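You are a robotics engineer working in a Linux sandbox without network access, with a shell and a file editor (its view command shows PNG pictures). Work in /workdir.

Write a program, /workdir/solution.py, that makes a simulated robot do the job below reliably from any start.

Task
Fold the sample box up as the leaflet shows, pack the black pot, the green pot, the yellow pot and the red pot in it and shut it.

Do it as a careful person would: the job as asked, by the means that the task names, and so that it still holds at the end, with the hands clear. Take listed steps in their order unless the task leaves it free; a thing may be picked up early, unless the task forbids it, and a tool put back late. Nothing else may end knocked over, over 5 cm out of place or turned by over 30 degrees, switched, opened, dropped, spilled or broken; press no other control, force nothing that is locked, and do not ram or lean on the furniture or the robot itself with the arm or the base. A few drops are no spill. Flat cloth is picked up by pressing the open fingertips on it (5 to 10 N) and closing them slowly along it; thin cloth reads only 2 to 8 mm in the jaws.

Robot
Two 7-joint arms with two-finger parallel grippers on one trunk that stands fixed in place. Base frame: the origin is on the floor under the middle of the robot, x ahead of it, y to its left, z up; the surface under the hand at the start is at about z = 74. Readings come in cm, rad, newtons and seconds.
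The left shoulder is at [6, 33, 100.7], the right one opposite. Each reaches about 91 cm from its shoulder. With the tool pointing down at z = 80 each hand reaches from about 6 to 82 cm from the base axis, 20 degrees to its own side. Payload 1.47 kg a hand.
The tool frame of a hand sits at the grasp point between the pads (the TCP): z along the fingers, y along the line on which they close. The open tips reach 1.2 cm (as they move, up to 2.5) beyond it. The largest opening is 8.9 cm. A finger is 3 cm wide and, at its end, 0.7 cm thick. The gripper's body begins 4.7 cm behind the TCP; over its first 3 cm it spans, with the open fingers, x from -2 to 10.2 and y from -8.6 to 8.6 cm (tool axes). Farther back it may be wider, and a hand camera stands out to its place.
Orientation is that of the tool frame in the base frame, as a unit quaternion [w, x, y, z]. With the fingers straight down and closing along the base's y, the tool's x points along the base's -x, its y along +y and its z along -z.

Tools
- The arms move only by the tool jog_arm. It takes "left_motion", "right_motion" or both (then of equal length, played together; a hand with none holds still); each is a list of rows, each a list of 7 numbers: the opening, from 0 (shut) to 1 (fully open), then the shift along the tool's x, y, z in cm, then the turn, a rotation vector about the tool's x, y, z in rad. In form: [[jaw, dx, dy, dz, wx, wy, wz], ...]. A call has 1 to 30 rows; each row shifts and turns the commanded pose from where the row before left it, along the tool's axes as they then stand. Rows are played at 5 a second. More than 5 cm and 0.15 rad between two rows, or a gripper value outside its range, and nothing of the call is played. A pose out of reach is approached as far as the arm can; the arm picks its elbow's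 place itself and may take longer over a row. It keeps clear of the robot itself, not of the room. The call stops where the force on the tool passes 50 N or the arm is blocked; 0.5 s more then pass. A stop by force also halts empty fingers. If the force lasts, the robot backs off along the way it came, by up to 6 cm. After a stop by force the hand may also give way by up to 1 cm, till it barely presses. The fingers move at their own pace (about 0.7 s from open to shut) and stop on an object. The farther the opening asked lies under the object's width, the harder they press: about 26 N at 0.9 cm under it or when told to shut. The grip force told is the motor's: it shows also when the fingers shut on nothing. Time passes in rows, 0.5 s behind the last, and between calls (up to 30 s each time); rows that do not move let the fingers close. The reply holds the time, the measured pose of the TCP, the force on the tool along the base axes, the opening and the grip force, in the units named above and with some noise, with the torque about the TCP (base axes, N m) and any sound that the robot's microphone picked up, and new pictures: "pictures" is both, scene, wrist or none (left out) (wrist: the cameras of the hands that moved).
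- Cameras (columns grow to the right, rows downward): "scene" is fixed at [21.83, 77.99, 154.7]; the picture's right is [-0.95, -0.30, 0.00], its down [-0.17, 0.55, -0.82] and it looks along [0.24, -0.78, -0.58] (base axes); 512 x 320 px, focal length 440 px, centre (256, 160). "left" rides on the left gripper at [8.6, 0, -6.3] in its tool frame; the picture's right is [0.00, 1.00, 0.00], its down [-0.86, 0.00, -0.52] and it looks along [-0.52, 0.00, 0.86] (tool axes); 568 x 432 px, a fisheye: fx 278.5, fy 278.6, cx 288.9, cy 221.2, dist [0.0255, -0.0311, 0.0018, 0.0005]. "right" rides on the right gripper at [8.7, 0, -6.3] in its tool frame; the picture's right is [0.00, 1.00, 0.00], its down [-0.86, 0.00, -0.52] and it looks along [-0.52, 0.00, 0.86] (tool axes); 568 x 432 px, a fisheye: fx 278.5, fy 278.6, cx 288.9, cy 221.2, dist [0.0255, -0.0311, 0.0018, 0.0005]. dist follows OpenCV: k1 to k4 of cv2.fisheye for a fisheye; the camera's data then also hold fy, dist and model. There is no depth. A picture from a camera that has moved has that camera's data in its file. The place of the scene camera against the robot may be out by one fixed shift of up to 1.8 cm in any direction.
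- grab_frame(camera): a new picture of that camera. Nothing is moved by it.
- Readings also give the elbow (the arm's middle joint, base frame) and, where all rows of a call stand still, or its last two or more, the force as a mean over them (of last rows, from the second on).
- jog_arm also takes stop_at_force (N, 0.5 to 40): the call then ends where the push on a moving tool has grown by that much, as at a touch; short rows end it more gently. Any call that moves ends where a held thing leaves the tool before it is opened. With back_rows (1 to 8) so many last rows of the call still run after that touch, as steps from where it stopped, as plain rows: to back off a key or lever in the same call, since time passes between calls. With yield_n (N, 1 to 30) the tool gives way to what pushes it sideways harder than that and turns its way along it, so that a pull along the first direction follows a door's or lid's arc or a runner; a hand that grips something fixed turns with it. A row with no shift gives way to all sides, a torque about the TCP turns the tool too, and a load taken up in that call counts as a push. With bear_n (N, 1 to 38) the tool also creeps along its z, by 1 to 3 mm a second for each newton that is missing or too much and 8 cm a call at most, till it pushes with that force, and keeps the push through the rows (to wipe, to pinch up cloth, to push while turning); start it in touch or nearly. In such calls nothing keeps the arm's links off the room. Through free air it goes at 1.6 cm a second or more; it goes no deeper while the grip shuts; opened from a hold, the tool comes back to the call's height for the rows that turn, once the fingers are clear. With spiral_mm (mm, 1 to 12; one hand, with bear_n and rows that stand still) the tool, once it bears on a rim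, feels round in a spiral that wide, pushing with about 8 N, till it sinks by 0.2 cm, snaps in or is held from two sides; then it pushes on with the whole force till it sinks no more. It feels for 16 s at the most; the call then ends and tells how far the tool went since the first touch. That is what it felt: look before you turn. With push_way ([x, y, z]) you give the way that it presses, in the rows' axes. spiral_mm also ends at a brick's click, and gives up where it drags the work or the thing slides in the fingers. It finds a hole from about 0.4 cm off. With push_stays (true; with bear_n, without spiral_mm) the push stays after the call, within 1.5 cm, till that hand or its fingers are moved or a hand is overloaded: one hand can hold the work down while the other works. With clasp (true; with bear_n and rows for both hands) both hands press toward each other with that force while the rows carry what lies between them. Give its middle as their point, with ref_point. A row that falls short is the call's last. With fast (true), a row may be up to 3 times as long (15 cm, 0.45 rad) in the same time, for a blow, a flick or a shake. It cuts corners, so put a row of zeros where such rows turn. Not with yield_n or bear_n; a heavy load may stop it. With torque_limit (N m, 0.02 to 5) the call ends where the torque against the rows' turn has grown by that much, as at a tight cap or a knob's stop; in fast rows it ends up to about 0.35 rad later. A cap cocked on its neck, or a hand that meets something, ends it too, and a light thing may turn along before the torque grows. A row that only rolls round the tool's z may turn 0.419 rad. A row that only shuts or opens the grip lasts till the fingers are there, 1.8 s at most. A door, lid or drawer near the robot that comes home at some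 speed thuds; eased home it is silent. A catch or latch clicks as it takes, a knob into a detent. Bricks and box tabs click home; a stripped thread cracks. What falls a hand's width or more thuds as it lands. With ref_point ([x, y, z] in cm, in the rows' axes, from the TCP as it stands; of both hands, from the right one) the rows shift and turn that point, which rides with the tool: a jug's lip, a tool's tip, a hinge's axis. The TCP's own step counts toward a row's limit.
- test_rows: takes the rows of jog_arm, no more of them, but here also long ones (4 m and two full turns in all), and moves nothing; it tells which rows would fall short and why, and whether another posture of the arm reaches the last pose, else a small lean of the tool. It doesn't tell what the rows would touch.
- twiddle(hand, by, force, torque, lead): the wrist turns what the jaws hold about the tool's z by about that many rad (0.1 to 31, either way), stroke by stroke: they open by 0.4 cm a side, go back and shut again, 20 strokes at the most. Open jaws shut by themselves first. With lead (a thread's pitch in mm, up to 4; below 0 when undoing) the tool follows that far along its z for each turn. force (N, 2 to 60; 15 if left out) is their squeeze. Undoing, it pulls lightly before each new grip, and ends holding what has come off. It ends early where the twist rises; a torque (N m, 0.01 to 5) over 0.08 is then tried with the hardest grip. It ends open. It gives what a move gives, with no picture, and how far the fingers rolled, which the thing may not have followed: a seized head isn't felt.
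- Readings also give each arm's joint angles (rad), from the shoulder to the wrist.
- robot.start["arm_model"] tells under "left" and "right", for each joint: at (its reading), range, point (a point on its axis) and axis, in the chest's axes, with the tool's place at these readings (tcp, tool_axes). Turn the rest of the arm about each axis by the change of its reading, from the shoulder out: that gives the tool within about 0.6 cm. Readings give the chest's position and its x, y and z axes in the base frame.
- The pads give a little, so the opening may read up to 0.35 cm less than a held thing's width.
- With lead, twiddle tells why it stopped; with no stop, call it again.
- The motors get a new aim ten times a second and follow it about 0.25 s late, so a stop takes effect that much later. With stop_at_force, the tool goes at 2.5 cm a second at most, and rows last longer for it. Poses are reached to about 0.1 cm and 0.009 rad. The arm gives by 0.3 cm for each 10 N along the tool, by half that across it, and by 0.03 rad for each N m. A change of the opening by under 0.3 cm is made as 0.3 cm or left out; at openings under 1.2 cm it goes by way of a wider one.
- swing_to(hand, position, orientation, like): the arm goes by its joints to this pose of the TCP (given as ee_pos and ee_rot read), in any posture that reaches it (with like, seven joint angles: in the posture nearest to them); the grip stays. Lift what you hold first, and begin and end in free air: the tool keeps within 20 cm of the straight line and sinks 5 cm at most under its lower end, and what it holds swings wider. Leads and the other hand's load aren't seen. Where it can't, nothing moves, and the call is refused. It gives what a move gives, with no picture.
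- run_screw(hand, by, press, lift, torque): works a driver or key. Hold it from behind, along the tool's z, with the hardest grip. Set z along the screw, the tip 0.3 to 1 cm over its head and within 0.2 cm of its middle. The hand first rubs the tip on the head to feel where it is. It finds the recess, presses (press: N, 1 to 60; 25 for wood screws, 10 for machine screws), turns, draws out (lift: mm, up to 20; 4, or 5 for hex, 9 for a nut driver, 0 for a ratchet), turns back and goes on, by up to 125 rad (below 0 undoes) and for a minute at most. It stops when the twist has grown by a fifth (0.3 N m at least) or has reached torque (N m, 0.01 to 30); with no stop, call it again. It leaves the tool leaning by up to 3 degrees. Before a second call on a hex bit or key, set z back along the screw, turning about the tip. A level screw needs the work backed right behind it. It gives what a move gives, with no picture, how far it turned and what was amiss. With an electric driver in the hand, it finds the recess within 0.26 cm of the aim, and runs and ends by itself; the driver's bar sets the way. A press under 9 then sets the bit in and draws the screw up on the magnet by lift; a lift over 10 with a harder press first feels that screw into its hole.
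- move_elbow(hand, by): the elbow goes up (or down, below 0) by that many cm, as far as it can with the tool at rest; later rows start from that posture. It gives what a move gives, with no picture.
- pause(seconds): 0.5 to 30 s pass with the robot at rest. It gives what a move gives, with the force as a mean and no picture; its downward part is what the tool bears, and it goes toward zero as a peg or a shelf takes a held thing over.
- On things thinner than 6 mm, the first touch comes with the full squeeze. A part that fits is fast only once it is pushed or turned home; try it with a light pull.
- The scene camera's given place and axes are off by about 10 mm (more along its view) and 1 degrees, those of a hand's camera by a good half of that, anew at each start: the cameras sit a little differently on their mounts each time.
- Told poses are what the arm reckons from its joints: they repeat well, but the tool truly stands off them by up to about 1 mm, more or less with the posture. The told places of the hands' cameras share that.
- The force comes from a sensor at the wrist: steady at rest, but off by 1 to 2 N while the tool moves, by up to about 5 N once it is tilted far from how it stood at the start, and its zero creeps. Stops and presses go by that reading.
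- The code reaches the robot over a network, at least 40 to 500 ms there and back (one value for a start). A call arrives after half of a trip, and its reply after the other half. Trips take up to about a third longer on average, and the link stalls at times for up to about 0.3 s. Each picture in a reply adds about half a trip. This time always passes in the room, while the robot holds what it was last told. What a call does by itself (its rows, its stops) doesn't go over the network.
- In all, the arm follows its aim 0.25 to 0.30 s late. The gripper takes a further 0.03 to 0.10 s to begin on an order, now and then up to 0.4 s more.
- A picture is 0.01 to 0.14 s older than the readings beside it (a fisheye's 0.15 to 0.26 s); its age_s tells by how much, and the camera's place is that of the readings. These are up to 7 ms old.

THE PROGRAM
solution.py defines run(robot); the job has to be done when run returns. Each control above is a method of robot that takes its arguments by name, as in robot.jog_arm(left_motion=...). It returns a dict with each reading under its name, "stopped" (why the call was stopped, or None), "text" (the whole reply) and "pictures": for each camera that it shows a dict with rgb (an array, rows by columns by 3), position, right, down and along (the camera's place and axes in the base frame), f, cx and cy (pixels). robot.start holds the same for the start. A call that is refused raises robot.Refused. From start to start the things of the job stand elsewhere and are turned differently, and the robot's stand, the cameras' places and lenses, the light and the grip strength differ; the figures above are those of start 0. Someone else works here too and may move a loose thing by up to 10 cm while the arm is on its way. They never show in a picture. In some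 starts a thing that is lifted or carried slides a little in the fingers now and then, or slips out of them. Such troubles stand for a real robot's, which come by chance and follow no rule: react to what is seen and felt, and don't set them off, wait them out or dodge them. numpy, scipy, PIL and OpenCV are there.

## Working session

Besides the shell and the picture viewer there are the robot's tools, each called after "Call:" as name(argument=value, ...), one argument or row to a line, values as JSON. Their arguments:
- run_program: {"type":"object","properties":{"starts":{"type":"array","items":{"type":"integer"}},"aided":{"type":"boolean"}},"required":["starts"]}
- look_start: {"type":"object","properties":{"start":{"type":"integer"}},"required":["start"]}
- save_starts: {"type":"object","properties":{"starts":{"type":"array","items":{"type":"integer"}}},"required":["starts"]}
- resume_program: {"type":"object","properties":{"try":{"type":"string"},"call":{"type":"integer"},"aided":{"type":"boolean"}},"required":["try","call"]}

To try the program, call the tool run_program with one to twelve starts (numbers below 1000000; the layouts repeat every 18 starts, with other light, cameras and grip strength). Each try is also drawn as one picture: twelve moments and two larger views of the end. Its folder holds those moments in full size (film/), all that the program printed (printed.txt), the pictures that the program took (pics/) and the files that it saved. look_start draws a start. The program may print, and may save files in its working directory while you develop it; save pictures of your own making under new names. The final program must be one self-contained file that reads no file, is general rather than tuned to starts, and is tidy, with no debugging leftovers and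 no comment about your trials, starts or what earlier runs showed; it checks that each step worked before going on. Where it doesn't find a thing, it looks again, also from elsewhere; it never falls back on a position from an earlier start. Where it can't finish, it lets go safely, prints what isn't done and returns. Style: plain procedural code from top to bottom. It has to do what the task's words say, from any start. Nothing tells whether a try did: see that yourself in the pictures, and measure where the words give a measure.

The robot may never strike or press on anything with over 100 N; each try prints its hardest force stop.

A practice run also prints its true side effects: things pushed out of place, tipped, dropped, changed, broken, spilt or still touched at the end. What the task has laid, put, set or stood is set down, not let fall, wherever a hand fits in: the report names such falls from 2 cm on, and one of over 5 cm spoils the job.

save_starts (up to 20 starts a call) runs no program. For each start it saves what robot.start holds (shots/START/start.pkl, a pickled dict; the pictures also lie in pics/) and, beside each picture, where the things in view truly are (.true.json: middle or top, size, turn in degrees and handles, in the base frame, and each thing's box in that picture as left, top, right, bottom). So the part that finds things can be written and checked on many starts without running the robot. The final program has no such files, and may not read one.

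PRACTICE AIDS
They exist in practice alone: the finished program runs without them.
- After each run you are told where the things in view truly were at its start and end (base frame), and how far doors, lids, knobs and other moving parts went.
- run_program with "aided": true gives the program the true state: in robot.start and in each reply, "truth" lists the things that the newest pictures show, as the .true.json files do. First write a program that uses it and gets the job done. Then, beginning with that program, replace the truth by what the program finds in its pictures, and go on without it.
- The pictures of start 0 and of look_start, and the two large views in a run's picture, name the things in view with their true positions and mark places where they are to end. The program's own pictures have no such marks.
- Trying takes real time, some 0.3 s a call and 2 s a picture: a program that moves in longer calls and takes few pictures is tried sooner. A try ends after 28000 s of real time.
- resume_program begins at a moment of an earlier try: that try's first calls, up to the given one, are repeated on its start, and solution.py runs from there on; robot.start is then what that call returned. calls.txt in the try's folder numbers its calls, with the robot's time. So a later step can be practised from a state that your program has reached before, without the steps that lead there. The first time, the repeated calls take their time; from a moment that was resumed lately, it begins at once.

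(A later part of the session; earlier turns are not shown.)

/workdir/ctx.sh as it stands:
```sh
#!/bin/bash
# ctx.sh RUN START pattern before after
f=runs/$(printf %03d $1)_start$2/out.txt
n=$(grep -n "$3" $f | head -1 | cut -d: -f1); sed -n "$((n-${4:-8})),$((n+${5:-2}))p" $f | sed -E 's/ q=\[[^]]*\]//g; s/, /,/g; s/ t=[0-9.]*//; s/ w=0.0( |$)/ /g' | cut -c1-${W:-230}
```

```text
truly, at the start (base frame, cm): sample box middle [36.5, 7.3, 74.1], turned -9.0 degrees; black pot middle [56.6, 15.7, 75.2], turned -123.0 degrees; sample box inside top [36.6, 7.5, 74.3], turned -9.0 degrees; green pot middle [62.5, 5.8, 75.2], turned 178.0 degrees; yellow pot middle [63.5, 27.3, 75.2], turned 17.0 degrees; red pot middle [59.7, -6.1, 75.2], turned 116.0 degrees; sample box lid middle [40.1, 29.0, 74.1], turned to 0.0 degrees (shut 90.0, open 0.0); sample box lid flap middle [41.7, 39.1, 74.1], turned to 0.0 degrees (shut 90.0, open 0.0); sample box right lid wing middle [49.7, 27.7, 74.1], turned to 0.0 degrees (shut 90.0, open 0.0); sample box wall top middle [34.3, -6.6, 74.1], turned to -0.0 degrees (shut 90.0, open 0.0); sample box front wall middle [34.7, -3.8, 74.1], turned to -0.0 degrees (shut 90.0, open 0.0); sample box inner wall middle [33.8, -9.4, 74.1], turned to -0.0 degrees (shut 90.0, open 0.0); sample box right front ear middle [45.3, -5.5, 74.1], turned to -0.0 degrees (shut 90.0, open 0.0); sample box left lid wing middle [30.6, 30.8, 74.1], turned to 0.0 degrees (shut 90.0, open 0.0); sample box back wall middle [38.3, 18.4, 74.1], turned to -0.0 degrees (shut 90.0, open 0.0); sample box right back ear middle [48.9, 16.6, 74.1], turned to 0.0 degrees (shut 90.0, open 0.0)
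truly, at the end (base frame, cm): sample box inside top [40.0, -1.7, 74.3], turned -1.0 degrees; sample box wall top middle [39.9, -10.2, 79.3], turned to 87.8 degrees (shut 90.0, open 0.0); sample box front wall middle [39.9, -10.5, 76.7], turned to 89.4 degrees (shut 90.0, open 0.0); sample box inner wall middle [39.9, -9.8, 76.8], turned to 91.4 degrees (shut 90.0, open 0.0); sample box lid flap middle [39.9, -9.4, 76.5], turned to 85.1 degrees (shut 90.0, open 0.0); sample box lid middle [40.0, -1.1, 78.9], turned to 94.6 degrees (shut 90.0, open 0.0); sample box left lid wing middle [32.4, -1.3, 76.9], turned to 93.1 degrees (shut 90.0, open 0.0); sample box left side middle [31.8, -1.7, 76.7], turned to 89.7 degrees (shut 90.0, open 0.0); sample box right lid wing middle [47.5, -1.5, 76.9], turned to 94.8 degrees (shut 90.0, open 0.0); sample box right side middle [48.2, -2.0, 76.7], turned to 89.7 degrees (shut 90.0, open 0.0); sample box back wall middle [40.1, 6.9, 76.7], turned to 87.7 degrees (shut 90.0, open 0.0)
truly, parts that move: sample box lid turns from 90 (shut) to 0 (open) degrees: 0 at the start, -0.3 to 94.6 on the way, 94.6 at the end; sample box lid flap turns from 90 (shut) to 0 (open) degrees: 0 at the start, 0 to 123.6 on the way, 85.1 at the end; sample box right lid wing turns from 90 (shut) to 0 (open) degrees: 0 at the start, 0 to 165.2 on the way, 94.8 at the end; sample box wall top turns from 90 (shut) to 0 (open) degrees: -0 at the start, -0 to 89.6 on the way, 87.8 at the end; sample box front wall turns from 90 (shut) to 0 (open) degrees: -0 at the start, -0.1 to 90.6 on the way, 89.4 at the end; sample box inner wall turns from 90 (shut) to 0 (open) degrees: -0 at the start, -0 to 133.2 on the way, 91.4 at the end; sample box right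 front ear turns from 90 (shut) to 0 (open) degrees: -0 at the start, -26.3 to 163.1 on the way, 89.6 at the end; sample box left lid wing turns from 90 (shut) to 0 (open) degrees: 0 at the start, -0.1 to 161.2 on the way, 93.1 at the end
pack_pot: the red pot was not caught
The box is folded, packed and shut.

start 89: the program ran to its end; ended at 1046 s after 376 calls; force stops 0; side effects: none; picture: runs/071_start89/film.png
truly, at the start (base frame, cm): sample box middle [44.5, -11.1, 74.1], turned 153.0 degrees; black pot middle [51.6, 14.6, 75.2], turned -137.0 degrees; sample box inside top [44.4, -11.2, 74.3], turned 153.0 degrees; green pot middle [66.6, -2.3, 75.2], turned 9.0 degrees; yellow pot middle [47.0, 28.6, 75.2], turned 152.0 degrees; red pot middle [65.7, -13.6, 75.2], turned 30.0 degrees; sample box back wall middle [39.5, -21.1, 74.1], turned to -0.0 degrees (shut 90.0, open 0.0); sample box left back ear middle [49.1, -25.9, 74.1], turned to 0.0 degrees (shut 90.0, open 0.0); sample box right front ear middle [40.0, 3.8, 74.1], turned to -0.0 degrees (shut 90.0, open 0.0); sample box left side middle [54.1, -15.9, 74.1], turned to -0.0 degrees (shut 90.0, open 0.0); sample box right back ear middle [30.0, -16.3, 74.1], turned to 0.0 degrees (shut 90.0, open 0.0); sample box inner wall middle [52.1, 4.1, 74.1], turned to -0.0 degrees (shut 90.0, open 0.0); sample box lid middle [34.7, -30.7, 74.1], turned to 0.0 degrees (shut 90.0, open 0.0); sample box right side middle [34.9, -6.3, 74.1], turned to -0.0 degrees (shut 90.0, open 0.0); sample box wall top middle [50.8, 1.5, 74.1], turned to -0.0 degrees (shut 90.0, open 0.0); sample box left lid wing middle [43.2, -35.3, 74.1], turned to 0.0 degrees (shut 90.0, open 0.0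)
truly, at the end (base frame, cm): sample box inside top [38.8, 5.8, 74.3], turned -179.0 degrees; sample box wall top middle [38.6, 14.3, 79.3], turned to 86.4 degrees (shut 90.0, open 0.0); sample box front wall middle [38.6, 14.6, 76.7], turned to 89.4 degrees (shut 90.0, open 0.0); sample box inner wall middle [38.6, 13.9, 76.8], turned to 92.8 degrees (shut 90.0, open 0.0); sample box lid flap middle [38.6, 13.5, 76.5], turned to 85.2 degrees (shut 90.0, open 0.0); sample box lid middle [38.8, 5.2, 78.9], turned to 94.6 degrees (shut 90.0, open 0.0); sample box right side middle [30.6, 5.8, 76.7], turned to 89.7 degrees (shut 90.0, open 0.0); sample box left lid wing middle [46.4, 5.6, 76.9], turned to 93.2 degrees (shut 90.0, open 0.0); sample box left side middle [46.9, 6.1, 76.7], turned to 89.7 degrees (shut 90.0, open 0.0); sample box back wall middle [38.9, -2.8, 76.7], turned to 87.7 degrees (shut 90.0, open 0.0)
truly, parts that move: sample box back wall turns from 90 (shut) to 0 (open) degrees: -0 at the start, -0.4 to 90.5 on the way, 87.7 at the end; sample box left back ear turns from 90 (shut) to 0 (open) degrees: 0 at the start, -27.9 to 162.2 on the way, 90.9 at the end; sample box right front ear turns from 90 (shut) to 0 (open) degrees: -0 at the start, -16.7 to 165.2 on the way, 89.6 at the end; sample box left side turns from 90 (shut) to 0 (open) degrees: -0 at the start, -0 to 146.5 on the way, 89.7 at the end; sample box right back ear turns from 90 (shut) to 0 (open) degrees: 0 at the start, -16.6 to 164.4 on the way, 92.2 at the end; sample box inner wall turns from 90 (shut) to 0 (open) degrees: -0 at the start, -0 to 128.2 on the way, 92.8 at the end; sample box lid turns from 90 (shut) to 0 (open) degrees: 0 at the start, -0.3 to 94.6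 on the way, 94.6 at the end; sample box right side turns from 90 (shut) to 0 (open) degrees: -0 at the start, -0.1 to 142.1 on the way, 89.7 at the end
The box is folded, packed and shut.

start 93: the program ran to its end; ended at 904 s after 373 calls; force stops 0; side effects: none; picture: runs/071_start93/film.png
truly, at the start (base frame, cm): sample box middle [35.7, -0.2, 74.1], turned -160.0 degrees; black pot middle [55.9, 1.4, 75.2], turned 150.0 degrees; sample box inside top [35.7, -0.4, 74.3], turned -160.0 degrees; green pot middle [58.6, 11.6, 75.2], turned -14.0 degrees; yellow pot middle [54.6, 21.2, 75.2], turned 19.0 degrees; red pot middle [58.2, -12.2, 75.2], turned 171.0 degrees; sample box leaflet middle [73.8, 9.3, 87.3], turned -90.0 degrees; sample box back wall middle [39.5, -10.8, 74.1], turned to -0.0 degrees (shut 90.0, open 0.0); sample box left back ear middle [49.6, -7.0, 74.1], turned to 0.0 degrees (shut 90.0, open 0.0); sample box lid middle [43.2, -20.8, 74.1], turned to 0.0 degrees (shut 90.0, open 0.0); sample box left lid wing middle [52.4, -17.8, 74.1], turned to 0.0 degrees (shut 90.0, open 0.0); sample box left front ear middle [41.8, 14.0, 74.1], turned to -0.0 degrees (shut 90.0, open 0.0); sample box left side middle [45.7, 3.5, 74.1], turned to -0.0 degrees (shut 90.0, open 0.0); sample box right back ear middle [29.5, -14.4, 74.1], turned to 0.0 degrees (shut 90.0, open 0.0); sample box right lid wing middle [34.3, -24.5, 74.1], turned to 0.0 degrees (shut 90.0, open 0.0); sample box lid flap middle [46.8, -30.4, 74.1], turned to 0.0 degrees (shut 90.0, open 0.0)
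truly, at the end (base frame, cm): sample box inside top [39.8, 5.9, 74.3], turned -180.0 degrees; sample box wall top middle [39.7, 14.4, 79.3], turned to 88.5 degrees (shut 90.0, open 0.0); sample box front wall middle [39.7, 14.7, 76.7], turned to 89.4 degrees (shut 90.0, open 0.0); sample box inner wall middle [39.7, 14.0, 76.8], turned to 90.7 degrees (shut 90.0, open 0.0); sample box lid flap middle [39.7, 13.6, 76.5], turned to 85.1 degrees (shut 90.0, open 0.0); sample box lid middle [39.8, 5.3, 78.9], turned to 94.6 degrees (shut 90.0, open 0.0); sample box right side middle [31.6, 6.0, 76.7], turned to 89.7 degrees (shut 90.0, open 0.0); sample box left lid wing middle [47.4, 5.6, 76.9], turned to 93.0 degrees (shut 90.0, open 0.0); sample box left side middle [47.9, 6.1, 76.7], turned to 89.7 degrees (shut 90.0, open 0.0); sample box back wall middle [39.8, -2.7, 76.7], turned to 87.7 degrees (shut 90.0, open 0.0); sample box leaflet middle [73.8, 9.3, 87.3], turned -90.0 degrees
truly, parts that move: sample box back wall turns from 90 (shut) to 0 (open) degrees: -0 at the start, -1 to 90.5 on the way, 87.7 at the end; sample box left back ear turns from 90 (shut) to 0 (open) degrees: 0 at the start, -25.3 to 159.9 on the way, 90 at the end; sample box lid turns from 90 (shut) to 0 (open) degrees: 0 at the start, -0.8 to 94.6 on the way, 94.6 at the end; sample box left lid wing turns from 90 (shut) to 0 (open) degrees: 0 at the start, 0 to 162.3 on the way, 93 at the end; sample box left front ear turns from 90 (shut) to 0 (open) degrees: -0 at the start, -25.3 to 164.7 on the way, 89.6 at the end; sample box left side turns from 90 (shut) to 0 (open) degrees: -0 at the start, -0 to 145.3 on the way, 89.7 at the end; sample box right back ear turns from 90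 (shut) to 0 (open) degrees: 0 at the start, -19.4 to 163.7 on the way, 90 at the end; sample box right lid wing turns from 90 (shut) to 0 (open) degrees: 0 at the start, -0.1 to 165.3 on the way, 94.7 at the end
The box is folded, packed and shut.
```

```bash
cd /workdir && W=220 ./ctx.sh 71 73 'passed its limit' 14 4
```

```text
190 raise_front.lift_edge.move | r tip=[0.04,-21.24,3.52] e=[0.0,-0.0,0.0] F=[0.8,-0.5,-0.3] 
191 fold_front.raise_front.move | r tip=[0.01,-21.18,0.73] e=[0.0,-0.1,0.0] F=[0.6,-0.5,-0.1] 
192 fold_front.raise_front.move | r tip=[-0.08,-6.95,5.86] e=[-0.0,-0.1,0.4] F=[0.5,-2.3,8.0] 
193 fold_front.raise_front.move | r tip=[0.0,-16.53,8.04] e=[0.0,-0.0,0.0] F=[0.6,-0.7,-0.4] 
194 fold_front.roll_front.travel | r tip=[4.05,-18.13,17.18] e=[0.1,-0.0,-0.0] F=[1.0,-0.3,-0.1] w=7.51
195 roll_front.straighten.swing | r tip=[3.98,-18.11,17.23] e=[-0.0,-0.0,0.0] F=[1.0,-0.1,-0.2] w=7.51
196 roll_front.come_down.travel | r tip=[3.99,-18.07,10.03] e=[-0.0,0.0,-0.0] F=[1.1,-0.2,-0.4] w=7.51
197 roll_front.come_down.move | r tip=[3.93,-18.0,5.16] e=[-0.1,0.1,-0.0] F=[0.8,-0.5,0.0] w=7.51
198 fold_front.roll_front.squeeze | r tip=[3.98,-10.05,5.74] e=[-0.0,0.1,-0.0] F=[0.8,-1.5,1.3] w=7.44
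199 fold_front.roll_front.squeeze | r tip=[3.96,-7.05,4.83] e=[-0.0,0.1,0.0] F=[0.8,-0.6,2.7] w=4.44
200 fold_front.roll_front.squeeze | r tip=[4.01,-6.87,3.26] e=[0.0,0.1,0.0] F=[0.9,-0.3,2.2] w=4.14
201 fold_front.roll_front.squeeze | r tip=[4.0,-6.92,1.95] e=[-0.0,0.1,0.0] F=[-0.5,1.9,2.5] w=3.81
202 fold_front.roll_front.squeeze | r tip=[3.99,-7.19,1.16] e=[-0.0,0.3,0.1] F=[1.1,0.7,-0.3] w=2.81 STOP stopped in row 5 (right hand): the held thing left the tool; the commanded pose is now the measured one
203 fold_front.roll_front.squeeze | l tip=[-0.19,2.9,0.8] e=[0.4,-0.2,1.5] F=[-3.9,5.4,29.3] | r tip=[4.01,-7.31,1.11] e=[0.0,0.2,0.0] F=[1.6,4.1,-0.5] w=2.81
204 fold_front.pinch_front.squeeze | r tip=[3.93,-7.93,1.14] e=[-0.1,0.4,-0.2] F=[-0.2,-3.2,2.5] w=1.7 STOP stopped in row 3 (left hand): the force on the tool passed its limit at 50 N (the readings are from after the 
PRINT fold_front: a move was stopped (stopped in row 3 (left hand): the force on the tool passed its limit at 50 N (the readings are from after the stop); the commanded pose is now the measured one)
205 work.attempt.let_go | r tip=[4.12,-7.93,1.64] e=[0.1,0.0,-0.0] F=[0.5,0.5,0.3] w=6.55
206 work.attempt.let_go | r tip=[4.04,-7.85,10.91] e=[-0.0,0.1,-0.1] F=[0.7,-0.9,-0.3] w=6.51
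207 work.attempt.let_go | l tip=[-0.17,2.89,10.89] e=[0.1,0.0,-0.1] F=[0.1,0.6,0.1] 
```

```bash
cd /workdir && W=220 ./ctx.sh 71 73 'slipped out' 8 8; wc -l src/*.py
```

```text
   FIT [34.76,-13.83,-5.59] 455 1.0  0.3s 
22 put_aside.pick_pot.travel | l tip=[-1.99,28.05,24.0] e=[0.0,0.0,-0.0] F=[0.3,-0.2,0.3] 
23 put_aside.pick_pot.travel | r tip=[19.13,11.38,9.95] e=[-0.0,0.0,-0.1] F=[-0.2,-0.4,-0.3] w=5.99
24 put_aside.pick_pot.snap TRUE  box=[34.7,-13.6],-6.0
25 put_aside.pick_pot.move | r tip=[19.32,11.41,3.97] e=[-0.0,0.0,-0.1] F=[-0.2,-0.2,-0.4] w=6.03
26 put_aside.pick_pot.move | r tip=[19.3,11.38,1.02] e=[-0.0,-0.0,-0.0] F=[-0.1,-0.3,-0.2] w=6.03
27 put_aside.pick_pot.move | r tip=[19.38,11.42,0.74] e=[-0.0,0.0,0.0] F=[0.2,0.5,0.7] w=3.92
28 put_aside.carry.move | r tip=[20.86,16.02,3.77] e=[0.0,0.0,-0.1] F=[-0.3,-0.3,0.0] w=3.07
PRINT put_aside: the pot slipped out of the fingers
29 make_room.attempt.let_go | r tip=[20.73,15.97,4.26] e=[-0.0,-0.0,0.0] F=[-0.4,-0.1,0.0] w=6.51
30 make_room.attempt.let_go | r tip=[20.65,15.89,10.95] e=[-0.1,-0.1,-0.0] F=[0.1,-0.2,-0.1] w=6.51
31 make_room.attempt.let_go | l tip=[-2.0,28.05,23.99] e=[0.0,-0.0,0.0] F=[0.2,0.1,0.1] 
32 attempt.go_to_lookouts.travel | l tip=[8.01,19.93,19.03] e=[0.0,-0.1,0.0] F=[0.0,0.0,0.0] | r tip=[7.98,-10.03,18.96] e=[-0.0,-0.0,-0.0] F=[-0.2,-0.2,-0.1] 
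33 make_room.look_for_pots.snap TRUE  box=[34.7,-13.6],-6.0
34 make_room.look_for_pots.snap TRUE  box=[34.7,-13.6],-6.0
   FIT [34.77,-13.82,-5.62] 453 0.99  0.3s 
35 put_aside.pick_pot.travel | l tip=[-1.98,27.93,24.03] e=[0.0,-0.1,0.0] F=[0.2,-0.1,0.4] 
  297 src/a_core.py
  235 src/b_vision.py
  115 src/c_look.py
  396 src/d_fold.py
  179 src/e_pots.py
   82 src/f_run.py
 1304 total
```

```bash
cd /workdir && cat src/a_core.py src/d_fold.py
```

```text
"""Fold the sample box, pack the four pots in it and shut it.

Lengths are in cm and angles in degrees. Most places are given in the box
frame: its origin is on the table under the middle of the box's floor, y points
to the lid and x away from the robot (so it is a mirrored frame when the lid
lies to the robot's right). The "lid hand" is the one on the lid's side, the
"front hand" is the other.
"""
from contextlib import suppress
from itertools import product

import cv2
import numpy as np
from scipy.optimize import least_squares
from scipy.spatial.transform import Rotation

X, Y, Z = np.eye(3)
HANDS = ("left", "right")
LID, FRONT = 1, -1
SIDES = {-1: "near", 1: "far"}
ENDS = {FRONT: "front", LID: "back"}
FRONT_PANELS = ("front wall", "wall top", "inner wall")
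COLOURS = ("black", "green", "yellow", "red")

CARD = 0.3
POT_HEIGHT = 2.5
POT_WIDTH = 4.0
SLOTS = np.array([[-3.5, 3.6, CARD], [3.5, 3.6, CARD], [-3.5, -3.1, CARD], [3.5, -3.1, CARD]])

FULL_OPENING = 8.89
POSTURE = [0.2, 0.1, 0.4, 2.0, 0.0, 1.0, 0.6]
ELBOW_OUT = [-0.8, 0.6, 0.9, 1.9, 0.0, 1.0, 0.6]
JOINT_GIVE = np.array([0.4, 1.1, 1.3, 1.1, 3.0, 1.7, 8.0]) * 1e-5
EVEN_GIVE = 0.025
EDGE_PUSH = 19.0
HOLD_PUSH = 38.0
NEAREST_BOX = 39.0

now = {}


def sin(angle):
    return np.sin(np.radians(angle))


def cos(angle):
    return np.cos(np.radians(angle))


def turn(vector):
    return Rotation.from_rotvec(vector, degrees=True).as_matrix()


def need(condition, complaint):
    if not condition:
        raise RuntimeError(complaint)


# ------------------------------------------------------------------ the blank

def mirrored(half):
    return half + [(-x, y) for x, y in reversed(half)]


# name: (parent, distance of the crease from the origin, way out from it, flat outline)
PANELS = {
    "floor": (None, 0.0, Y, mirrored([(8.15, -8.65), (8.15, 8.66)])),
    "front wall": ("floor", 8.65, -Y, mirrored([(8.15, -8.65), (8.15, -13.75)])),
    "wall top": ("front wall", 13.75, -Y, mirrored([(7.8, -13.75), (7.8, -14.43)])),
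    "inner wall": ("wall top", 14.43, -Y, mirrored(
        [(7.8, -14.43), (7.5, -19.2), (6.07, -19.2), (6.07, -19.5), (2.8, -19.5), (2.8, -19.2)])),
    "back wall": ("floor", 8.66, Y, mirrored([(8.15, 8.66), (8.15, 13.76)])),
    "lid": ("back wall", 13.76, Y, mirrored([(7.85, 13.76), (7.85, 30.07)])),
    "flap": ("lid", 30.07, Y, mirrored([(7.3, 30.07), (6.1, 34.4)])),
}
for s, side in SIDES.items():
    PANELS[f"{side} side"] = ("floor", 8.15, s * X, [
        (s * 8.15, -8.32), (s * 13.15, -8.32), (s * 13.15, 8.32), (s * 8.15, 8.32)])
    PANELS[f"{side} wing"] = ("lid", 7.72, s * X, [(s * x, y) for x, y in (
        (7.72, 14.35), (9.22, 15.1), (10.72, 16.9), (12.0, 19.2), (12.0, 27.8), (7.72, 29.45))])
    for e, end in ENDS.items():
        PANELS[f"{side} {end} ear"] = (f"{side} side", 8.32, e * Y, [(s * x, e * y) for x, y in (
            (8.4, 8.32), (13.0, 8.32), (13.0, 12.2), (12.0, 14.2), (8.4, 14.2))])


def patch(x0, x1, y0, y1):
    return np.array([(x0, y0), (x1, y0), (x1, y1), (x0, y1)], np.float32)


# Patches of table beside the flat blank that the fingers and the hands need.
SIDE_LANES = [patch(13, 17, -7.6, 1.6), patch(-17, -13, -7.6, 1.6)]
END_LANES = [patch(12, 15.8, 21.9, 28), patch(-1.5, 1.5, -23.2, -19), patch(-13, 13.5, 12, 39)]


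def box_frame(place=None):
    """Origin and axes of the box frame for a place (x, y, turn) of the box."""
    x, y, yaw = now["place"] if place is None else place
    return np.array([x, y, now["table"]]), turn(yaw * Z) @ np.diag([1, now["mirror"], 1])


def to_box(points, place=None):
    origin, axes = box_frame(place)
    return (points - origin) @ axes


def to_base(points, place=None):
    origin, axes = box_frame(place)
    return points @ axes.T + origin


def folded(place, angles):
    """For each panel, the rotation and shift that take it from the flat blank to the base frame."""
    origin, axes = box_frame(place)
    frames = {None: (axes, origin)}
    for name, (parent, distance, out, _) in PANELS.items():
        axes, origin = frames[parent]
        crease = distance * out + CARD / 2 * Z
        fold = turn(angles[name] * np.cross(out, Z))
        frames[name] = (axes @ fold, origin + axes @ (crease - fold @ crease))
    return [frames[name] for name in PANELS]


def faces(place, angles):
    """The corners of both faces of every panel, in the base frame."""
    return [np.array([(x, y, z) for x, y in panel[3]]) @ axes.T + origin
            for panel, (axes, origin) in zip(PANELS.values(), folded(place, angles)) for z in (0, CARD)]


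def rim_points():
    """Points along the panels' edges: their panel, flat position and the edge's direction."""
    index, points, ways = [], [], []
    for i, (_, _, _, outline) in enumerate(PANELS.values()):
        corners = np.array([(x, y, CARD / 2) for x, y in outline])
        for a, b in zip(corners, np.roll(corners, -1, axis=0)):
            length = np.linalg.norm(b - a)
            for along in np.arange(0.5, length - 0.45, 0.5):
                index.append(i)
                points.append(a + (b - a) * along / length)
                ways.append((b - a) / length)
    return np.array(index), np.array(points), np.array(ways)


RIM_PANEL, RIM_POINT, RIM_WAY = rim_points()


# ------------------------------------------------------------------- the arms

def reading(hand, name):
    return now["reply"][f"{hand}_{name}"]


def tool_pose(hand):
    w, x, y, z = reading(hand, "ee_rot")
    return np.array(reading(hand, "ee_pos"), float), Rotation.from_quat([x, y, z, w]).as_matrix()


def take_stock(hand):
    """Take the measured pose as the one from which the next rows start."""
    now["aim"][hand] = (*tool_pose(hand), now["aim"][hand][2])


def finger_reach(opening):
    """How far the fingertips stand out beyond the TCP."""
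    return np.sqrt(5.5 ** 2 - ((opening - 1.8) / 2) ** 2) - 2.98


def tip(hand):
    position, axes = tool_pose(hand)
    return to_box(position + axes[:, 2] * finger_reach(min(reading(hand, "grip_width"), FULL_OPENING)))


def force(hand):
    return np.array(reading(hand, "force")) @ box_frame()[1]


def give(hand, load):
    """How far the fingertips yield to a force on them, in the arm's present posture."""
    model = now["arm model"][hand]
    axes, origin = np.eye(3), np.array(now["reply"]["chest position"], float)
    levers = []
    for point, axis, zero, angle in zip(
            np.array(model["point"]), np.array(model["axis"]), model["at"], reading(hand, "joint angles")):
        levers.append(np.cross(axes @ axis, to_base(tip(hand)) - (axes @ point + origin)))
        joint = turn(np.degrees(angle - zero) * axis)
        axes, origin = axes @ joint, origin + axes @ (point - joint @ point)
    jacobian = np.array(levers) @ box_frame()[1]
    return jacobian.T @ (JOINT_GIVE * (jacobian @ load)) + EVEN_GIVE * load


def stance(camera=0.0, x=0.0, y=0.0):
    """Tool axes: fingers down, the camera at that bearing, the wrist leaning so far toward x and y."""
    return turn([-y, x, 0]) @ turn(camera * Z) @ np.diag([1.0, -1.0, -1.0])


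def pose(point, axes, opening=0.0, offset=(0, 0, 0), place=None):
    """The aim that puts the fingertips, or a point at that offset from them, at a point."""
    position = np.array(point, float) - axes @ (np.array(offset, float) + finger_reach(opening) * Z)
    return to_base(position, place), box_frame(place)[1] @ axes @ np.diag([1, now["mirror"], 1]), opening


def touching(point, axes, way=-Z):
    """The aim that puts the corner of the shut fingertips that leads along a way at a point."""
    lead = np.clip(20 * (way @ axes), -1, 1)
    return pose(point, axes, offset=lead * [1.5, 0.45, 0])


def shifted(hand, shift=(0, 0, 0), opening=None):
    position, axes, old = now["aim"][hand]
    return position + box_frame()[1] @ np.array(shift, float), axes, old if opening is None else opening


def play(paths, step=4.0, dwell=0, **options):
    """Move each hand through its list of aims, all in step; give the reason of a stop, if any."""
    count = max(len(path) for path in paths.values()) + dwell
    rows = {hand: [] for hand in paths}
    for i in range(count):
        legs = {}
        for hand, path in paths.items():
            start, axes, _ = now["aim"][hand]
            end, end_axes, opening = now["aim"][hand] = path[min(i, len(path) - 1)]
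            legs[hand] = (axes, end - start, Rotation.from_matrix(axes.T @ end_axes).as_rotvec(), opening)
        parts = max(max(1, np.linalg.norm(shift) / step, np.linalg.norm(twist) / 0.14)
                    for _, shift, twist, _ in legs.values())
        parts = int(np.ceil(parts - 1e-6))
        for hand, (axes, shift, twist, opening) in legs.items():
            for _ in range(parts):
                row = [np.clip(opening / FULL_OPENING, 0, 1), *(shift @ axes / parts), *(twist / parts)]
                rows[hand].append([float(value) for value in row])
                axes = axes @ Rotation.from_rotvec(twist / parts).as_matrix()
    for first in range(0, max(len(each) for each in rows.values()), 30):
        motions = {f"{hand}_motion": rows[hand][first:first + 30] for hand in paths}
        reply = now["reply"] = now["robot"].jog_arm(**motions, **options)
        now["clicks"] += reply["text"].count("click")
        if reply["stopped"]:
            for hand in HANDS:
                take_stock(hand)
            return reply["stopped"]
    return None


def move(paths, **options):
    """A move that has to run to its end."""
    stop = play(paths, **options)
    need(not stop, f"a move was stopped ({stop})")
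    need("out of reach" not in now["reply"]["text"], "a pose was out of reach")


def squeeze(paths, **options):
    """A move in which springy card may come loose between the fingers without harm."""
    ends = {hand: paths.get(hand, [now["aim"][hand]])[-1:] for hand in HANDS}
    for _ in range(4):
        stop = play(paths, **options)
        if not stop:
            return
        need("held thing" in stop, f"a move was stopped ({stop})")
        paths = ends
    need(False, "the card kept slipping between the fingers")


def travel(paths, **options):
    """A move that ends in free air, where any miss can be measured and made up."""
    for _ in range(3):
        stop = play(paths, dwell=2, **options)
        need(not stop, f"a move was stopped ({stop})")
        missed = {}
        for hand, path in paths.items():
            position, axes = tool_pose(hand)
            twist = Rotation.from_matrix(axes.T @ path[-1][1]).magnitude()
            if np.linalg.norm(position - path[-1][0]) > 0.2 or twist > 0.015:
                take_stock(hand)
                missed[hand] = path[-1:]
        paths = missed
        if not paths:
            return
    need(all(np.linalg.norm(tool_pose(hand)[0] - path[-1][0]) < 0.6 for hand, path in paths.items()),
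         "a pose was out of reach")


def swing(hand, aim, posture=POSTURE):
    x, y, z, w = Rotation.from_matrix(aim[1]).as_quat().tolist()
    now["reply"] = now["robot"].swing_to(hand=hand, position=aim[0].tolist(), orientation=[w, x, y, z], like=posture)
    take_stock(hand)


def straighten(hand, posture=POSTURE, slack=0.7):
    """Bring an arm whose elbow has wandered back to a posture; the hand ends where it is."""
    if np.abs(np.subtract(reading(hand, "joint angles"), posture))[[0, 2, 4]].max() > slack:
        try:
            swing(hand, now["aim"][hand], posture)
        except now["robot"].Refused:
            pass


def wait(seconds):
    now["reply"] = now["robot"].pause(seconds=seconds)




# ------------------------------------------------------------------- folding

def come_down(targets):
    """Take each hand to over its aim, then down to it, feeling for anything in the way."""
    for hand, (position, axes, opening) in targets.items():
        travel({hand: [(position + max(0.0, now["table"] + 11.5 - position[2]) * Z, axes, opening)]})
    move({hand: [aim] for hand, aim in targets.items()}, step=0.5, dwell=1, stop_at_force=8)


def press(hand, point, axes, load, idle):
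    """Press the shut fingertips on a point, step by step up to a load, and leave them so."""
    depth = 0.5 * load
    for _ in range(5):
        move({hand: [touching(point - give(hand, depth * Z), axes)]}, step=0.35, dwell=2)
        short = load - (force(hand)[2] - idle)
        if short < 4:
            return
        depth += 0.75 * min(short, 0.6 * load)
    need(short < load / 2, "the card was not felt under the fingers")


def hold_down(holder, x, y, axes, others, load=25.0):
    """Pin the card to the table at (x, y) while the other hand comes down to its aim."""
    point = np.array([x, y, CARD])
    come_down({**others, holder: touching(point + 1.2 * Z, axes)})
    press(holder, point, axes, load, force(holder)[2])


def hold_floor(end):
    """Pin the floor with the hand of that end, leaning out of the other hand's way."""
    hold_down(arm(end), 0, 4 * end, stance(90 * end, 0, 20 * end), {}, 30)


def feel_edge(hand, crease, out, width, axes):
    """Find a flat panel's edge from just off the table, then slide the fingertips down it to the table.

    Gives the crease's place as the fingertips find it, and the force that is read in free air.
    """
    def at(reach, height, load=0 * Z):
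        return touching(crease + reach * out + height * Z - give(hand, load), axes, -out)

    descent = [at(width - 1.5, height) for height in (1.0, 0.7, 0.5, 0.35)]
    move({hand: descent + [at(width - 1.5, CARD, load * Z) for load in (3, 6)]}, step=1, dwell=2)
    top, reach = tip(hand)[2], width
    wanted = level = top - 0.15 - 0.03 * out[0]
    for _ in range(6):
        move({hand: [shifted(hand, out + Z), at(width + 0.7, top + 0.6)]
              + [at(width + 0.7, level + above) for above in (0.45, 0.25, 0.1, 0)]}, step=1, dwell=2)
        if abs(tip(hand)[2] - wanted) > 0.06:
            level += wanted - tip(hand)[2]
            move({hand: [at(width + 0.7, level)]}, dwell=2)
        idle = force(hand)
        move({hand: [at(reach + 0.2, level)] + [at(reach - 0.2, level, load * out) for load in (0, 3, 6)]},
             step=0.5, dwell=2)
        miss, push = (tip(hand) - crease) @ out - 1.5 - width, force(hand) - idle
        stuck_on_table, over_the_edge = miss > 0.4, push[2] > max(2, push @ out)
        if not stuck_on_table and not over_the_edge:
            if push @ out > 3:
                move({hand: [at(width + miss, level - down, out) for down in (0, 0, 0.08, 0.16, 0.22)]}, dwell=2)
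                return crease + miss * out + tip(hand)[2] * Z, idle
            reach = max(reach - 0.2, width - 0.4)
        change = 0.06 if stuck_on_table or wanted < top - 0.26 else -0.05
        wanted, level = wanted + change, level + change
    need(False, "the panel's edge was not felt")


def lift_edge(hand, crease, out, width, axes):
    """Raise a flat panel: press against its edge and carry the edge up round the crease by friction."""
    def at(reach, height, load=0 * Z):
< truncated lines 369-377 >
... Z
            load = np.interp(a, [0, 25, 54], [EDGE_PUSH, 16.5, 7]) * along + min(4, a / 4) * back
            arc.append(at(width * cos(a) - extra * (1 - a / 54), width * sin(a) - min(0.3, a / 30), load))
        move({hand: arc}, dwell=2)
        raised = (force(hand) - idle) @ out > 1.5
        move({hand: [at(reach, width * sin(54) - 0.6) for reach in (0.8 * width, width + 0.5)]}, step=1.5)
        if raised:
            return
    need(False, "the panel's edge slipped off the fingers")


def push_up(hand, crease, out, width, axes):
    """From under a raised panel's edge, push it nearly upright."""
    start = [touching(crease + (width + 0.5) * out + height * Z, axes, -out) for height in (3, 0.7, 0.7)]
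    arc = [touching(crease + width * cos(a) * out + max(0.7, width * sin(a) - 1.4) * Z - give(hand, 5 * out),
                    axes, -out) for a in np.linspace(22, 80, 11)]
    move({hand: start + arc}, step=1.5)


def on_back(hand, crease, out, radius, angle, axes, load=0.0):
    """The aim that puts the fingertips on the back of a panel that stands at an angle."""
    along, back = cos(angle) * out + sin(angle) * Z, sin(angle) * out - cos(angle) * Z
    return touching(crease + CARD / 2 * (Z + back) + radius * along - give(hand, load * back), axes, -back)


def fold_panel(name, end, holding, stance_at, lift_y, push_y, beyond, seconds):
    """Fold a panel so far beyond its place that it springs back to it, while the other hand holds the card."""
    hand = arm(end)
    _, distance, out, outline = PANELS[name]
    width = (np.array(outline) @ out[:2]).max() - distance
    lifted, pushed, radius = distance * out + lift_y * Y, distance * out + push_y * Y, 0.71 * width
    if now["angles"][name] < 14:
        start = touching(lifted + (width - 1.5) * out + 2.2 * Z, stance_at(0), -out)
        hold_down(arm(-end), *holding, {hand: start}, HOLD_PUSH)
        lift_edge(hand, lifted, out, width, stance_at(0))
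        now["angles"][name] = 24.0
    else:
        start = touching(pushed + (width + 0.7) * out + 3 * Z, stance_at(80), -out)
        hold_down(arm(-end), *holding, {hand: start}, HOLD_PUSH)
    push_up(hand, pushed, out, width, stance_at(80))
    arc = np.linspace(90, beyond, 13)
    loads = 5 + 0.3 * np.maximum(arc - 130, 0) * name.endswith("side")
    move({hand: [on_back(hand, pushed, out, radius, a, stance_at(a), load) for a, load in zip(arc, loads)]}, dwell=2)
    now["angles"][name] = 0.64 * (beyond - 17)
    wait(seconds)
    move({hand: [on_back(hand, pushed, out, radius, a, stance_at(a)) for a in np.arange(beyond - 20, 55, -20)]})


def fold_inward(name, side, end, middle, aside, beyond, seconds):
    """Fold a near or far panel; the two hands keep to their own sides of its middle."""
    def stance_at(angle):
        return stance(0, np.interp(angle, [0, 80, 120], [0, 8 * (side < 0), 10 * side]), 17 * end * (angle > 0))

    x, axes = (7, stance(0, 10, -20 * end)) if side < 0 else (-3, stance(90 * end, 0, -21 * end))
    fold_panel(name, end, (x, middle - 2 * end, axes), stance_at, middle, middle + aside * end, beyond, seconds)


def fold_side(side):
    name = f"{SIDES[side]} side"
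    again = now["angles"][name] > 75
    fold_inward(name, side, FRONT, 0, 6, 149 if again else 147, 30 if again else 20)
    now["angles"][name] = 87.0


def fold_wing(side):
    fold_inward(f"{SIDES[side]} wing", side, LID, 23, 3.5, 164 if side < 0 else 162, 3)


def fold_flap():
    """The flap is left springy, so that it will bear on the front wall and keep the lid shut."""
    fold_panel("flap", LID, (0, 20, stance(0, 0, -20)), lambda angle: stance(90), 0, 0, 120, 0.5)


def square_side(hand, side, y, axes):
    """Push a side that was drawn outward upright again."""
    def at(x, z):
        return touching([side * x, y, z], axes, -side * X)
    move({hand: [at(10.5, 7.5), at(10.5, 5.5), at(10.5, 3.5), at(9.5, 3.5), at(8.8, 3.5), at(8.3, 3.5)]
          + [at(8.0, 3.5)] * 3 + [at(9.5, 3.5), at(9.5, 7.5)]})


def fold_ears(end):
    """Swing the ears at one end inward with a fingertip, round their upright creases."""
    hand = arm(end)
    hold_floor(-end)
    for side in (1, -1):
        name = f"{SIDES[side]} {ENDS[end]} ear"
        if now["angles"][name] > 75:
            continue
        arc = []
        for a in (min(-45, now["angles"][name] - 33), -20, *np.linspace(0, 166, 17)):
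            along, back = np.array([-side * sin(a), end * cos(a), 0]), np.array([side * cos(a), end * sin(a), 0])
            axes = stance(0, -10 * side * np.clip((a - 70) / 60, 0, 1), 10 * end)
            clear = CARD / 2 + np.abs(back @ axes) @ [1.5, 0.5, 0]
            arc.append(pose(np.array([8.15 * side, 8.32 * end, 0.9]) + 3.6 * along + clear * back, axes))
        come_down({hand: arc[0]})
        move({hand: arc[1:]}, dwell=12)
        move({hand: arc[-3:-10:-2] + [arc[-10]]})
        move({hand: [shifted(hand, 6.5 * Z)]})
        now["angles"][name] = 90.0
    for side in (-1, 1):
        square_side(hand, side, 6 * end, stance(0, 0, 15 * end))


def on_inner_wall(wall, top, total, reach):
    """A point on the back of the inner wall, for the angles of the front wall, the wall top and all three."""
    def along(angle):
        return np.array([0, -cos(angle), sin(angle)])
    return (np.array([0, -8.65, CARD / 2]) + 5.1 * along(wall) + 0.68 * along(wall + top)
            + reach * along(total) + CARD / 2 * along(total - 90))


def front_stands_at(*angles):
    now["angles"].update(zip(FRONT_PANELS, angles))


def at_front(hand, y, z, load=(0, 0, 0)):
    return touching(np.array([0, y, z]) - give(hand, np.array(load, float)), stance(-90), Y)


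def raise_front(hand):
    """Lift the inner wall and push it over, so that it draws the front wall up."""
    if now["angles"]["inner wall"] < 14:
        come_down({hand: at_front(hand, -17.6, 2.2)})
        lift_edge(hand, -14.15 * Y, -Y, 5.05, stance(-90))
        front_stands_at(0, 3, 21)
    else:
        come_down({hand: at_front(hand, -19.8, 3)})
    arc = []
    for total in range(20, 189, 8):
        wall, top = np.interp(total, [50, 90, 165], [0, 32, 90]), np.interp(total, [20, 60], [0, 12])
        _, y, z = on_inner_wall(wall, top, total, 4.72 if total < 90 else 3.2) - 1.5 * Z * (total < 90)
        arc.append(at_front(hand, y, max(0.7, z), (0, -4 * sin(total) - 2 * (total < 50), 4 * max(0, -cos(total)))))
    move({hand: [at_front(hand, -19.6, 0.7)] * 2}, step=1.5)
    move({hand: arc}, dwell=2)
    front_stands_at(47, 11, 30)
    move({hand: [arc[-4], arc[-7], arc[-10], at_front(hand, -15, 8)]}, step=2)


def astride_front(total):
    """The aim that has one finger on the inner wall's back, at that angle, and the other outside the front wall.

    Toward the end the finger goes down to the wall's foot, which would else wedge itself against the floor.
    """
    wall, top = np.interp(total, [88, 165], [47, 90]), np.interp(total, [88, 165, 270], [11, 30, 62])
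    _, y, z = on_inner_wall(wall, top, total, np.interp(total, [205, 240], [3.2, 5.2]))
    lean = np.clip(0.85 * (240 - total), 0, 30)
    opening = min(7.5, (y - np.interp(total, [55, 150, 175], [-22, -13, -8.9])) / cos(lean))
    offset = [0, -opening / 2 - np.interp(total, [160, 200], [0.45, 0]), 0]
    return pose([4, y, max(z + 0.3, 1.0)], turn(lean * X) @ stance(0, 15), opening, offset)


def roll_front(hand):
    """Roll the inner wall over between the open jaws, until it hangs inside the ears."""
    rolled = now["angles"]["front wall"] > 80
    position, axes, opening = astride_front(55)
    travel({hand: [(position + 12 * Z, axes, opening)]})
    straighten(hand, ELBOW_OUT, 0.2)
    come_down({hand: (*astride_front(270)[:2], 4.0) if rolled else astride_front(55)})
    if not rolled:
        front_stands_at(50, 30, 70)
        for first, last in ((60, 150), (155, 185), (190, 215), (220, 235), (240, 250)):
            squeeze({hand: [astride_front(total) for total in range(first, last + 1, 5)]}, step=1.5, dwell=2)


def pinch_front(hand):
    """Pinch the doubled wall flat at its foot; the jaws rise as they shut, to draw the tabs off the floor."""
    position, axes, _ = astride_front(270)
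    for _ in range(3):
        strokes = [(0, 2.4), (0.1, 1.9), (0.2, 1.4), (0.4, 0.3)]
        squeeze({hand: [(position + rise * Z, axes, opening) for rise, opening in strokes]}, dwell=3)
        if reading(hand, "grip_width") < 1.12:
            return
        squeeze({hand: [shifted(hand, opening=2.4)]}, dwell=2)
    need(False, "the doubled wall could not be pinched flat")


def lock_front(hand, helper):
    """While one hand keeps the wall pinched, the other presses its tabs into the floor's slots."""
    top, axes = np.array([-6, -8.3, 5.5]), stance(90, -12)
    move({helper: [shifted(helper, 7 * Z), touching([-6, 0, 7.2], axes), touching(top + 1.6 * Z, axes)]}, dwell=2)
    move({helper: [touching(top + 0.7 * Z, axes)]}, step=1, dwell=2)
    idle = force(helper)[2]
    for load in (28, 32, 34, 36):
        latched = now["clicks"] >= 2
        press(helper, top, axes, load, idle)
        if latched:
            break
        for opening in (1.3, 0.7):
            squeeze({hand: [shifted(hand, opening=opening)]}, dwell=4)
    move({hand: [shifted(hand, opening=4.0)]}, dwell=3)
    move({helper: [touching(top + 1.6 * Z, axes), touching([-6, 0, 7.2], axes), touching([-6, 4, 11], axes)]})
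    move({hand: [shifted(hand, 9 * Z, 7.0)]})


def fold_front():
    hand, helper = arm(FRONT), arm(LID)
    hold_floor(LID)
    if now["angles"]["front wall"] < 30:
        raise_front(hand)
    roll_front(hand)
    pinch_front(hand)
    lock_front(hand, helper)
    need(now["clicks"] >= 2, "the tabs did not click home")
    front_stands_at(90, 90, 90)


def behind_lid(angle):
    """The aim that puts the upright fingers behind the end of the lid, which stands at that angle."""
    return touching([0, 8.66 + 21.4 * cos(angle), 21.4 * sin(angle) - 2.35], stance(90), -Y)


def lid_slope():
    return now["angles"]["back wall"] + 0.76 * now["angles"]["lid"]


def get_behind_lid(hand):
    """Bring the fingers down behind the raised lid; give the angle at which they are."""
    angle = lid_slope() - 2
    position, axes, _ = behind_lid(angle)
    position = position + 4 * box_frame()[1] @ Y
    over = np.array([*position[:2], max(position[2] + 12, tool_pose(hand)[0][2])])
    travel({hand: [(over, axes, 0.0), (position, axes, 0.0)]})
    return angle


def raise_lid():
    """Pull the lid up by its flap, so that the back wall's crease gives and not the lid's."""
    hand, start = arm(LID), max(0.0, lid_slope())

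    def grip(angle, opening=0.0, reach=1.8):
        slope = np.interp(angle, [0, 45, 75], [68, 113, 122])
        radius = 21.41 + 0.15 * (angle > start)
        end = np.array([0, 8.66 + radius * cos(angle), CARD / 2 + radius * sin(angle)])
        return pose(end + reach * (cos(slope) * Y + sin(slope) * Z), stance(0, 0, 90 - slope), opening)

    hold_down(arm(FRONT), 0, -1, stance(-90, 0, -15), {})
    travel({hand: [grip(start, 3.5, 11), grip(start, 3.5, 6)]})
    move({hand: [grip(start, 3.5)]}, step=0.5, stop_at_force=8)
    move({hand: [grip(start)]}, dwell=2)
    need(reading(hand, "grip_width") > 0.1, "the flap was not caught")
    now["angles"]["back wall"] = 24.0
    move({hand: [grip(a) for a in np.linspace(start, 75, 26)]}, dwell=2)
    need(reading(hand, "grip_width") > 0.1, "the flap slipped out of the fingers")
    move({hand: [grip(a) for a in np.linspace(75, 35, 10)]}, dwell=2)
    move({hand: [grip(35, 3.5)] * 3 + [grip(35, 3.5, 7)]})
    move({hand: [behind_lid(a) for a in np.arange(get_behind_lid(hand), 97, 4)]})
    now["angles"]["back wall"] = 31.0
    move({hand: [behind_lid(a) for a in range(90, 29, -10)]})
    move({hand: [shifted(hand, [0, 4, 6])]})


def on_lid(angle, reach, lean=15.0, wall=90.0):
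    """The aim that puts the fingertips on the lid's top when the lid is that far from shut."""
    back = np.array([0, sin(angle), cos(angle)])
    hinge = np.array([0, 8.66 + 5.1 * cos(wall), CARD / 2 + 5.1 * sin(wall)])
    point = hinge + reach * np.array([0, -cos(angle), sin(angle)]) + CARD / 2 * back
    return touching(point, stance(90, 0, lean), -back)


def before_box(y, z, lean=10.0):
    return touching([0, y, z], stance(-90, 0, -lean), Y)


def bring_lid_over(hand, helper):
    """Push the lid over until the flap hangs just above the front wall.

    A lid that is bent already is pushed low down, so that the back wall rises before the wings come down.
    """
    wall, bend = now["angles"]["back wall"], now["angles"]["lid"]
    if bend < 20:
        travel({helper: [before_box(-22, 12)]})
        move({hand: [behind_lid(a) for a in np.arange(min(90, get_behind_lid(hand)), 93, 4)]})
        path = [on_lid(a, np.interp(a, [25, 80], [10.5, 13.8]), np.interp(a, [50, 80], [15, 0]))
                for a in range(80, 24, -5)]
    else:
        come_down({helper: before_box(-9.6, 2.5, 25)})
        move({helper: [before_box(-8.9, 2.5, 25)]})
        stages = np.linspace([180 - wall - bend, wall], [28, 90], 12)
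        path = [on_lid(a, 4, max(15, a - 65), wall) for a, wall in stages] + [on_lid(25, 10.5)]
        behind = path[0][0] + 3 * box_frame()[1] @ Y
        travel({hand: [(behind + height * box_frame()[1] @ [0, 0.5, 1], *path[0][1:]) for height in (16, 0)]})
    now["angles"].update({"back wall": 50.0, "lid": 45.0})
    move({hand: path}, step=1, dwell=2, stop_at_force=12)
    move({helper: [shifted(helper, -4 * Y), before_box(-15, 13)]})


def tuck_flap(hand, helper):
    """Stroke the flap down and in over the front wall, and lower the lid until the wall keeps the flap in."""
    travel({helper: [before_box(-9.7, 13)]})
    push = [(-9.7, 7.6), (-9.2, 7.5), (-8.6, 6.9), (-8, 6.4), (-7.5, 6.1), (-7.2, 6)]
    move({helper: [before_box(y, z) for y, z in push]}, step=0.5, dwell=2)
    angles = (23, 21, 19, 17, 15, 14, 13, 12, 11, 10, 9, 8, 7)
    move({hand: [on_lid(a, 10.5) for a in angles],
          helper: [before_box(np.interp(a, [7, 11, 16], [-8.3, -7.55, -7.2]), 6) for a in angles]},
         dwell=2, stop_at_force=12)
    move({helper: [before_box(-9, 6.5), before_box(-13, 9), before_box(-22, 12)]})


def shut_lid():
    """Tuck the lid in, press it home and give it time to spring up, should it not hold."""
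    hand, helper = arm(LID), arm(FRONT)
    if now["angles"]["back wall"] + now["angles"]["lid"] < 165:
        bring_lid_over(hand, helper)
        tuck_flap(hand, helper)
    else:
        travel({hand: [on_lid(45, 14), on_lid(22, 11.5)]})
    idle = force(hand)[2]
    move({hand: [on_lid(a, 11.5) for a in (7, 4, 2, 0, -1.5)]}, step=0.5, dwell=2, stop_at_force=12)
    now["angles"].update({"back wall": 90.0, "lid": 90.0, "flap": 90.0})
    for angle in (-3, -4, -5, -6):
        move({hand: [on_lid(angle, 11.5)]}, dwell=2)
        if force(hand)[2] - idle > 4:
            break
    wait(20)
    move({hand: [shifted(hand, Z), shifted(hand, 8 * Z)]}, step=1)
    wait(12)
```

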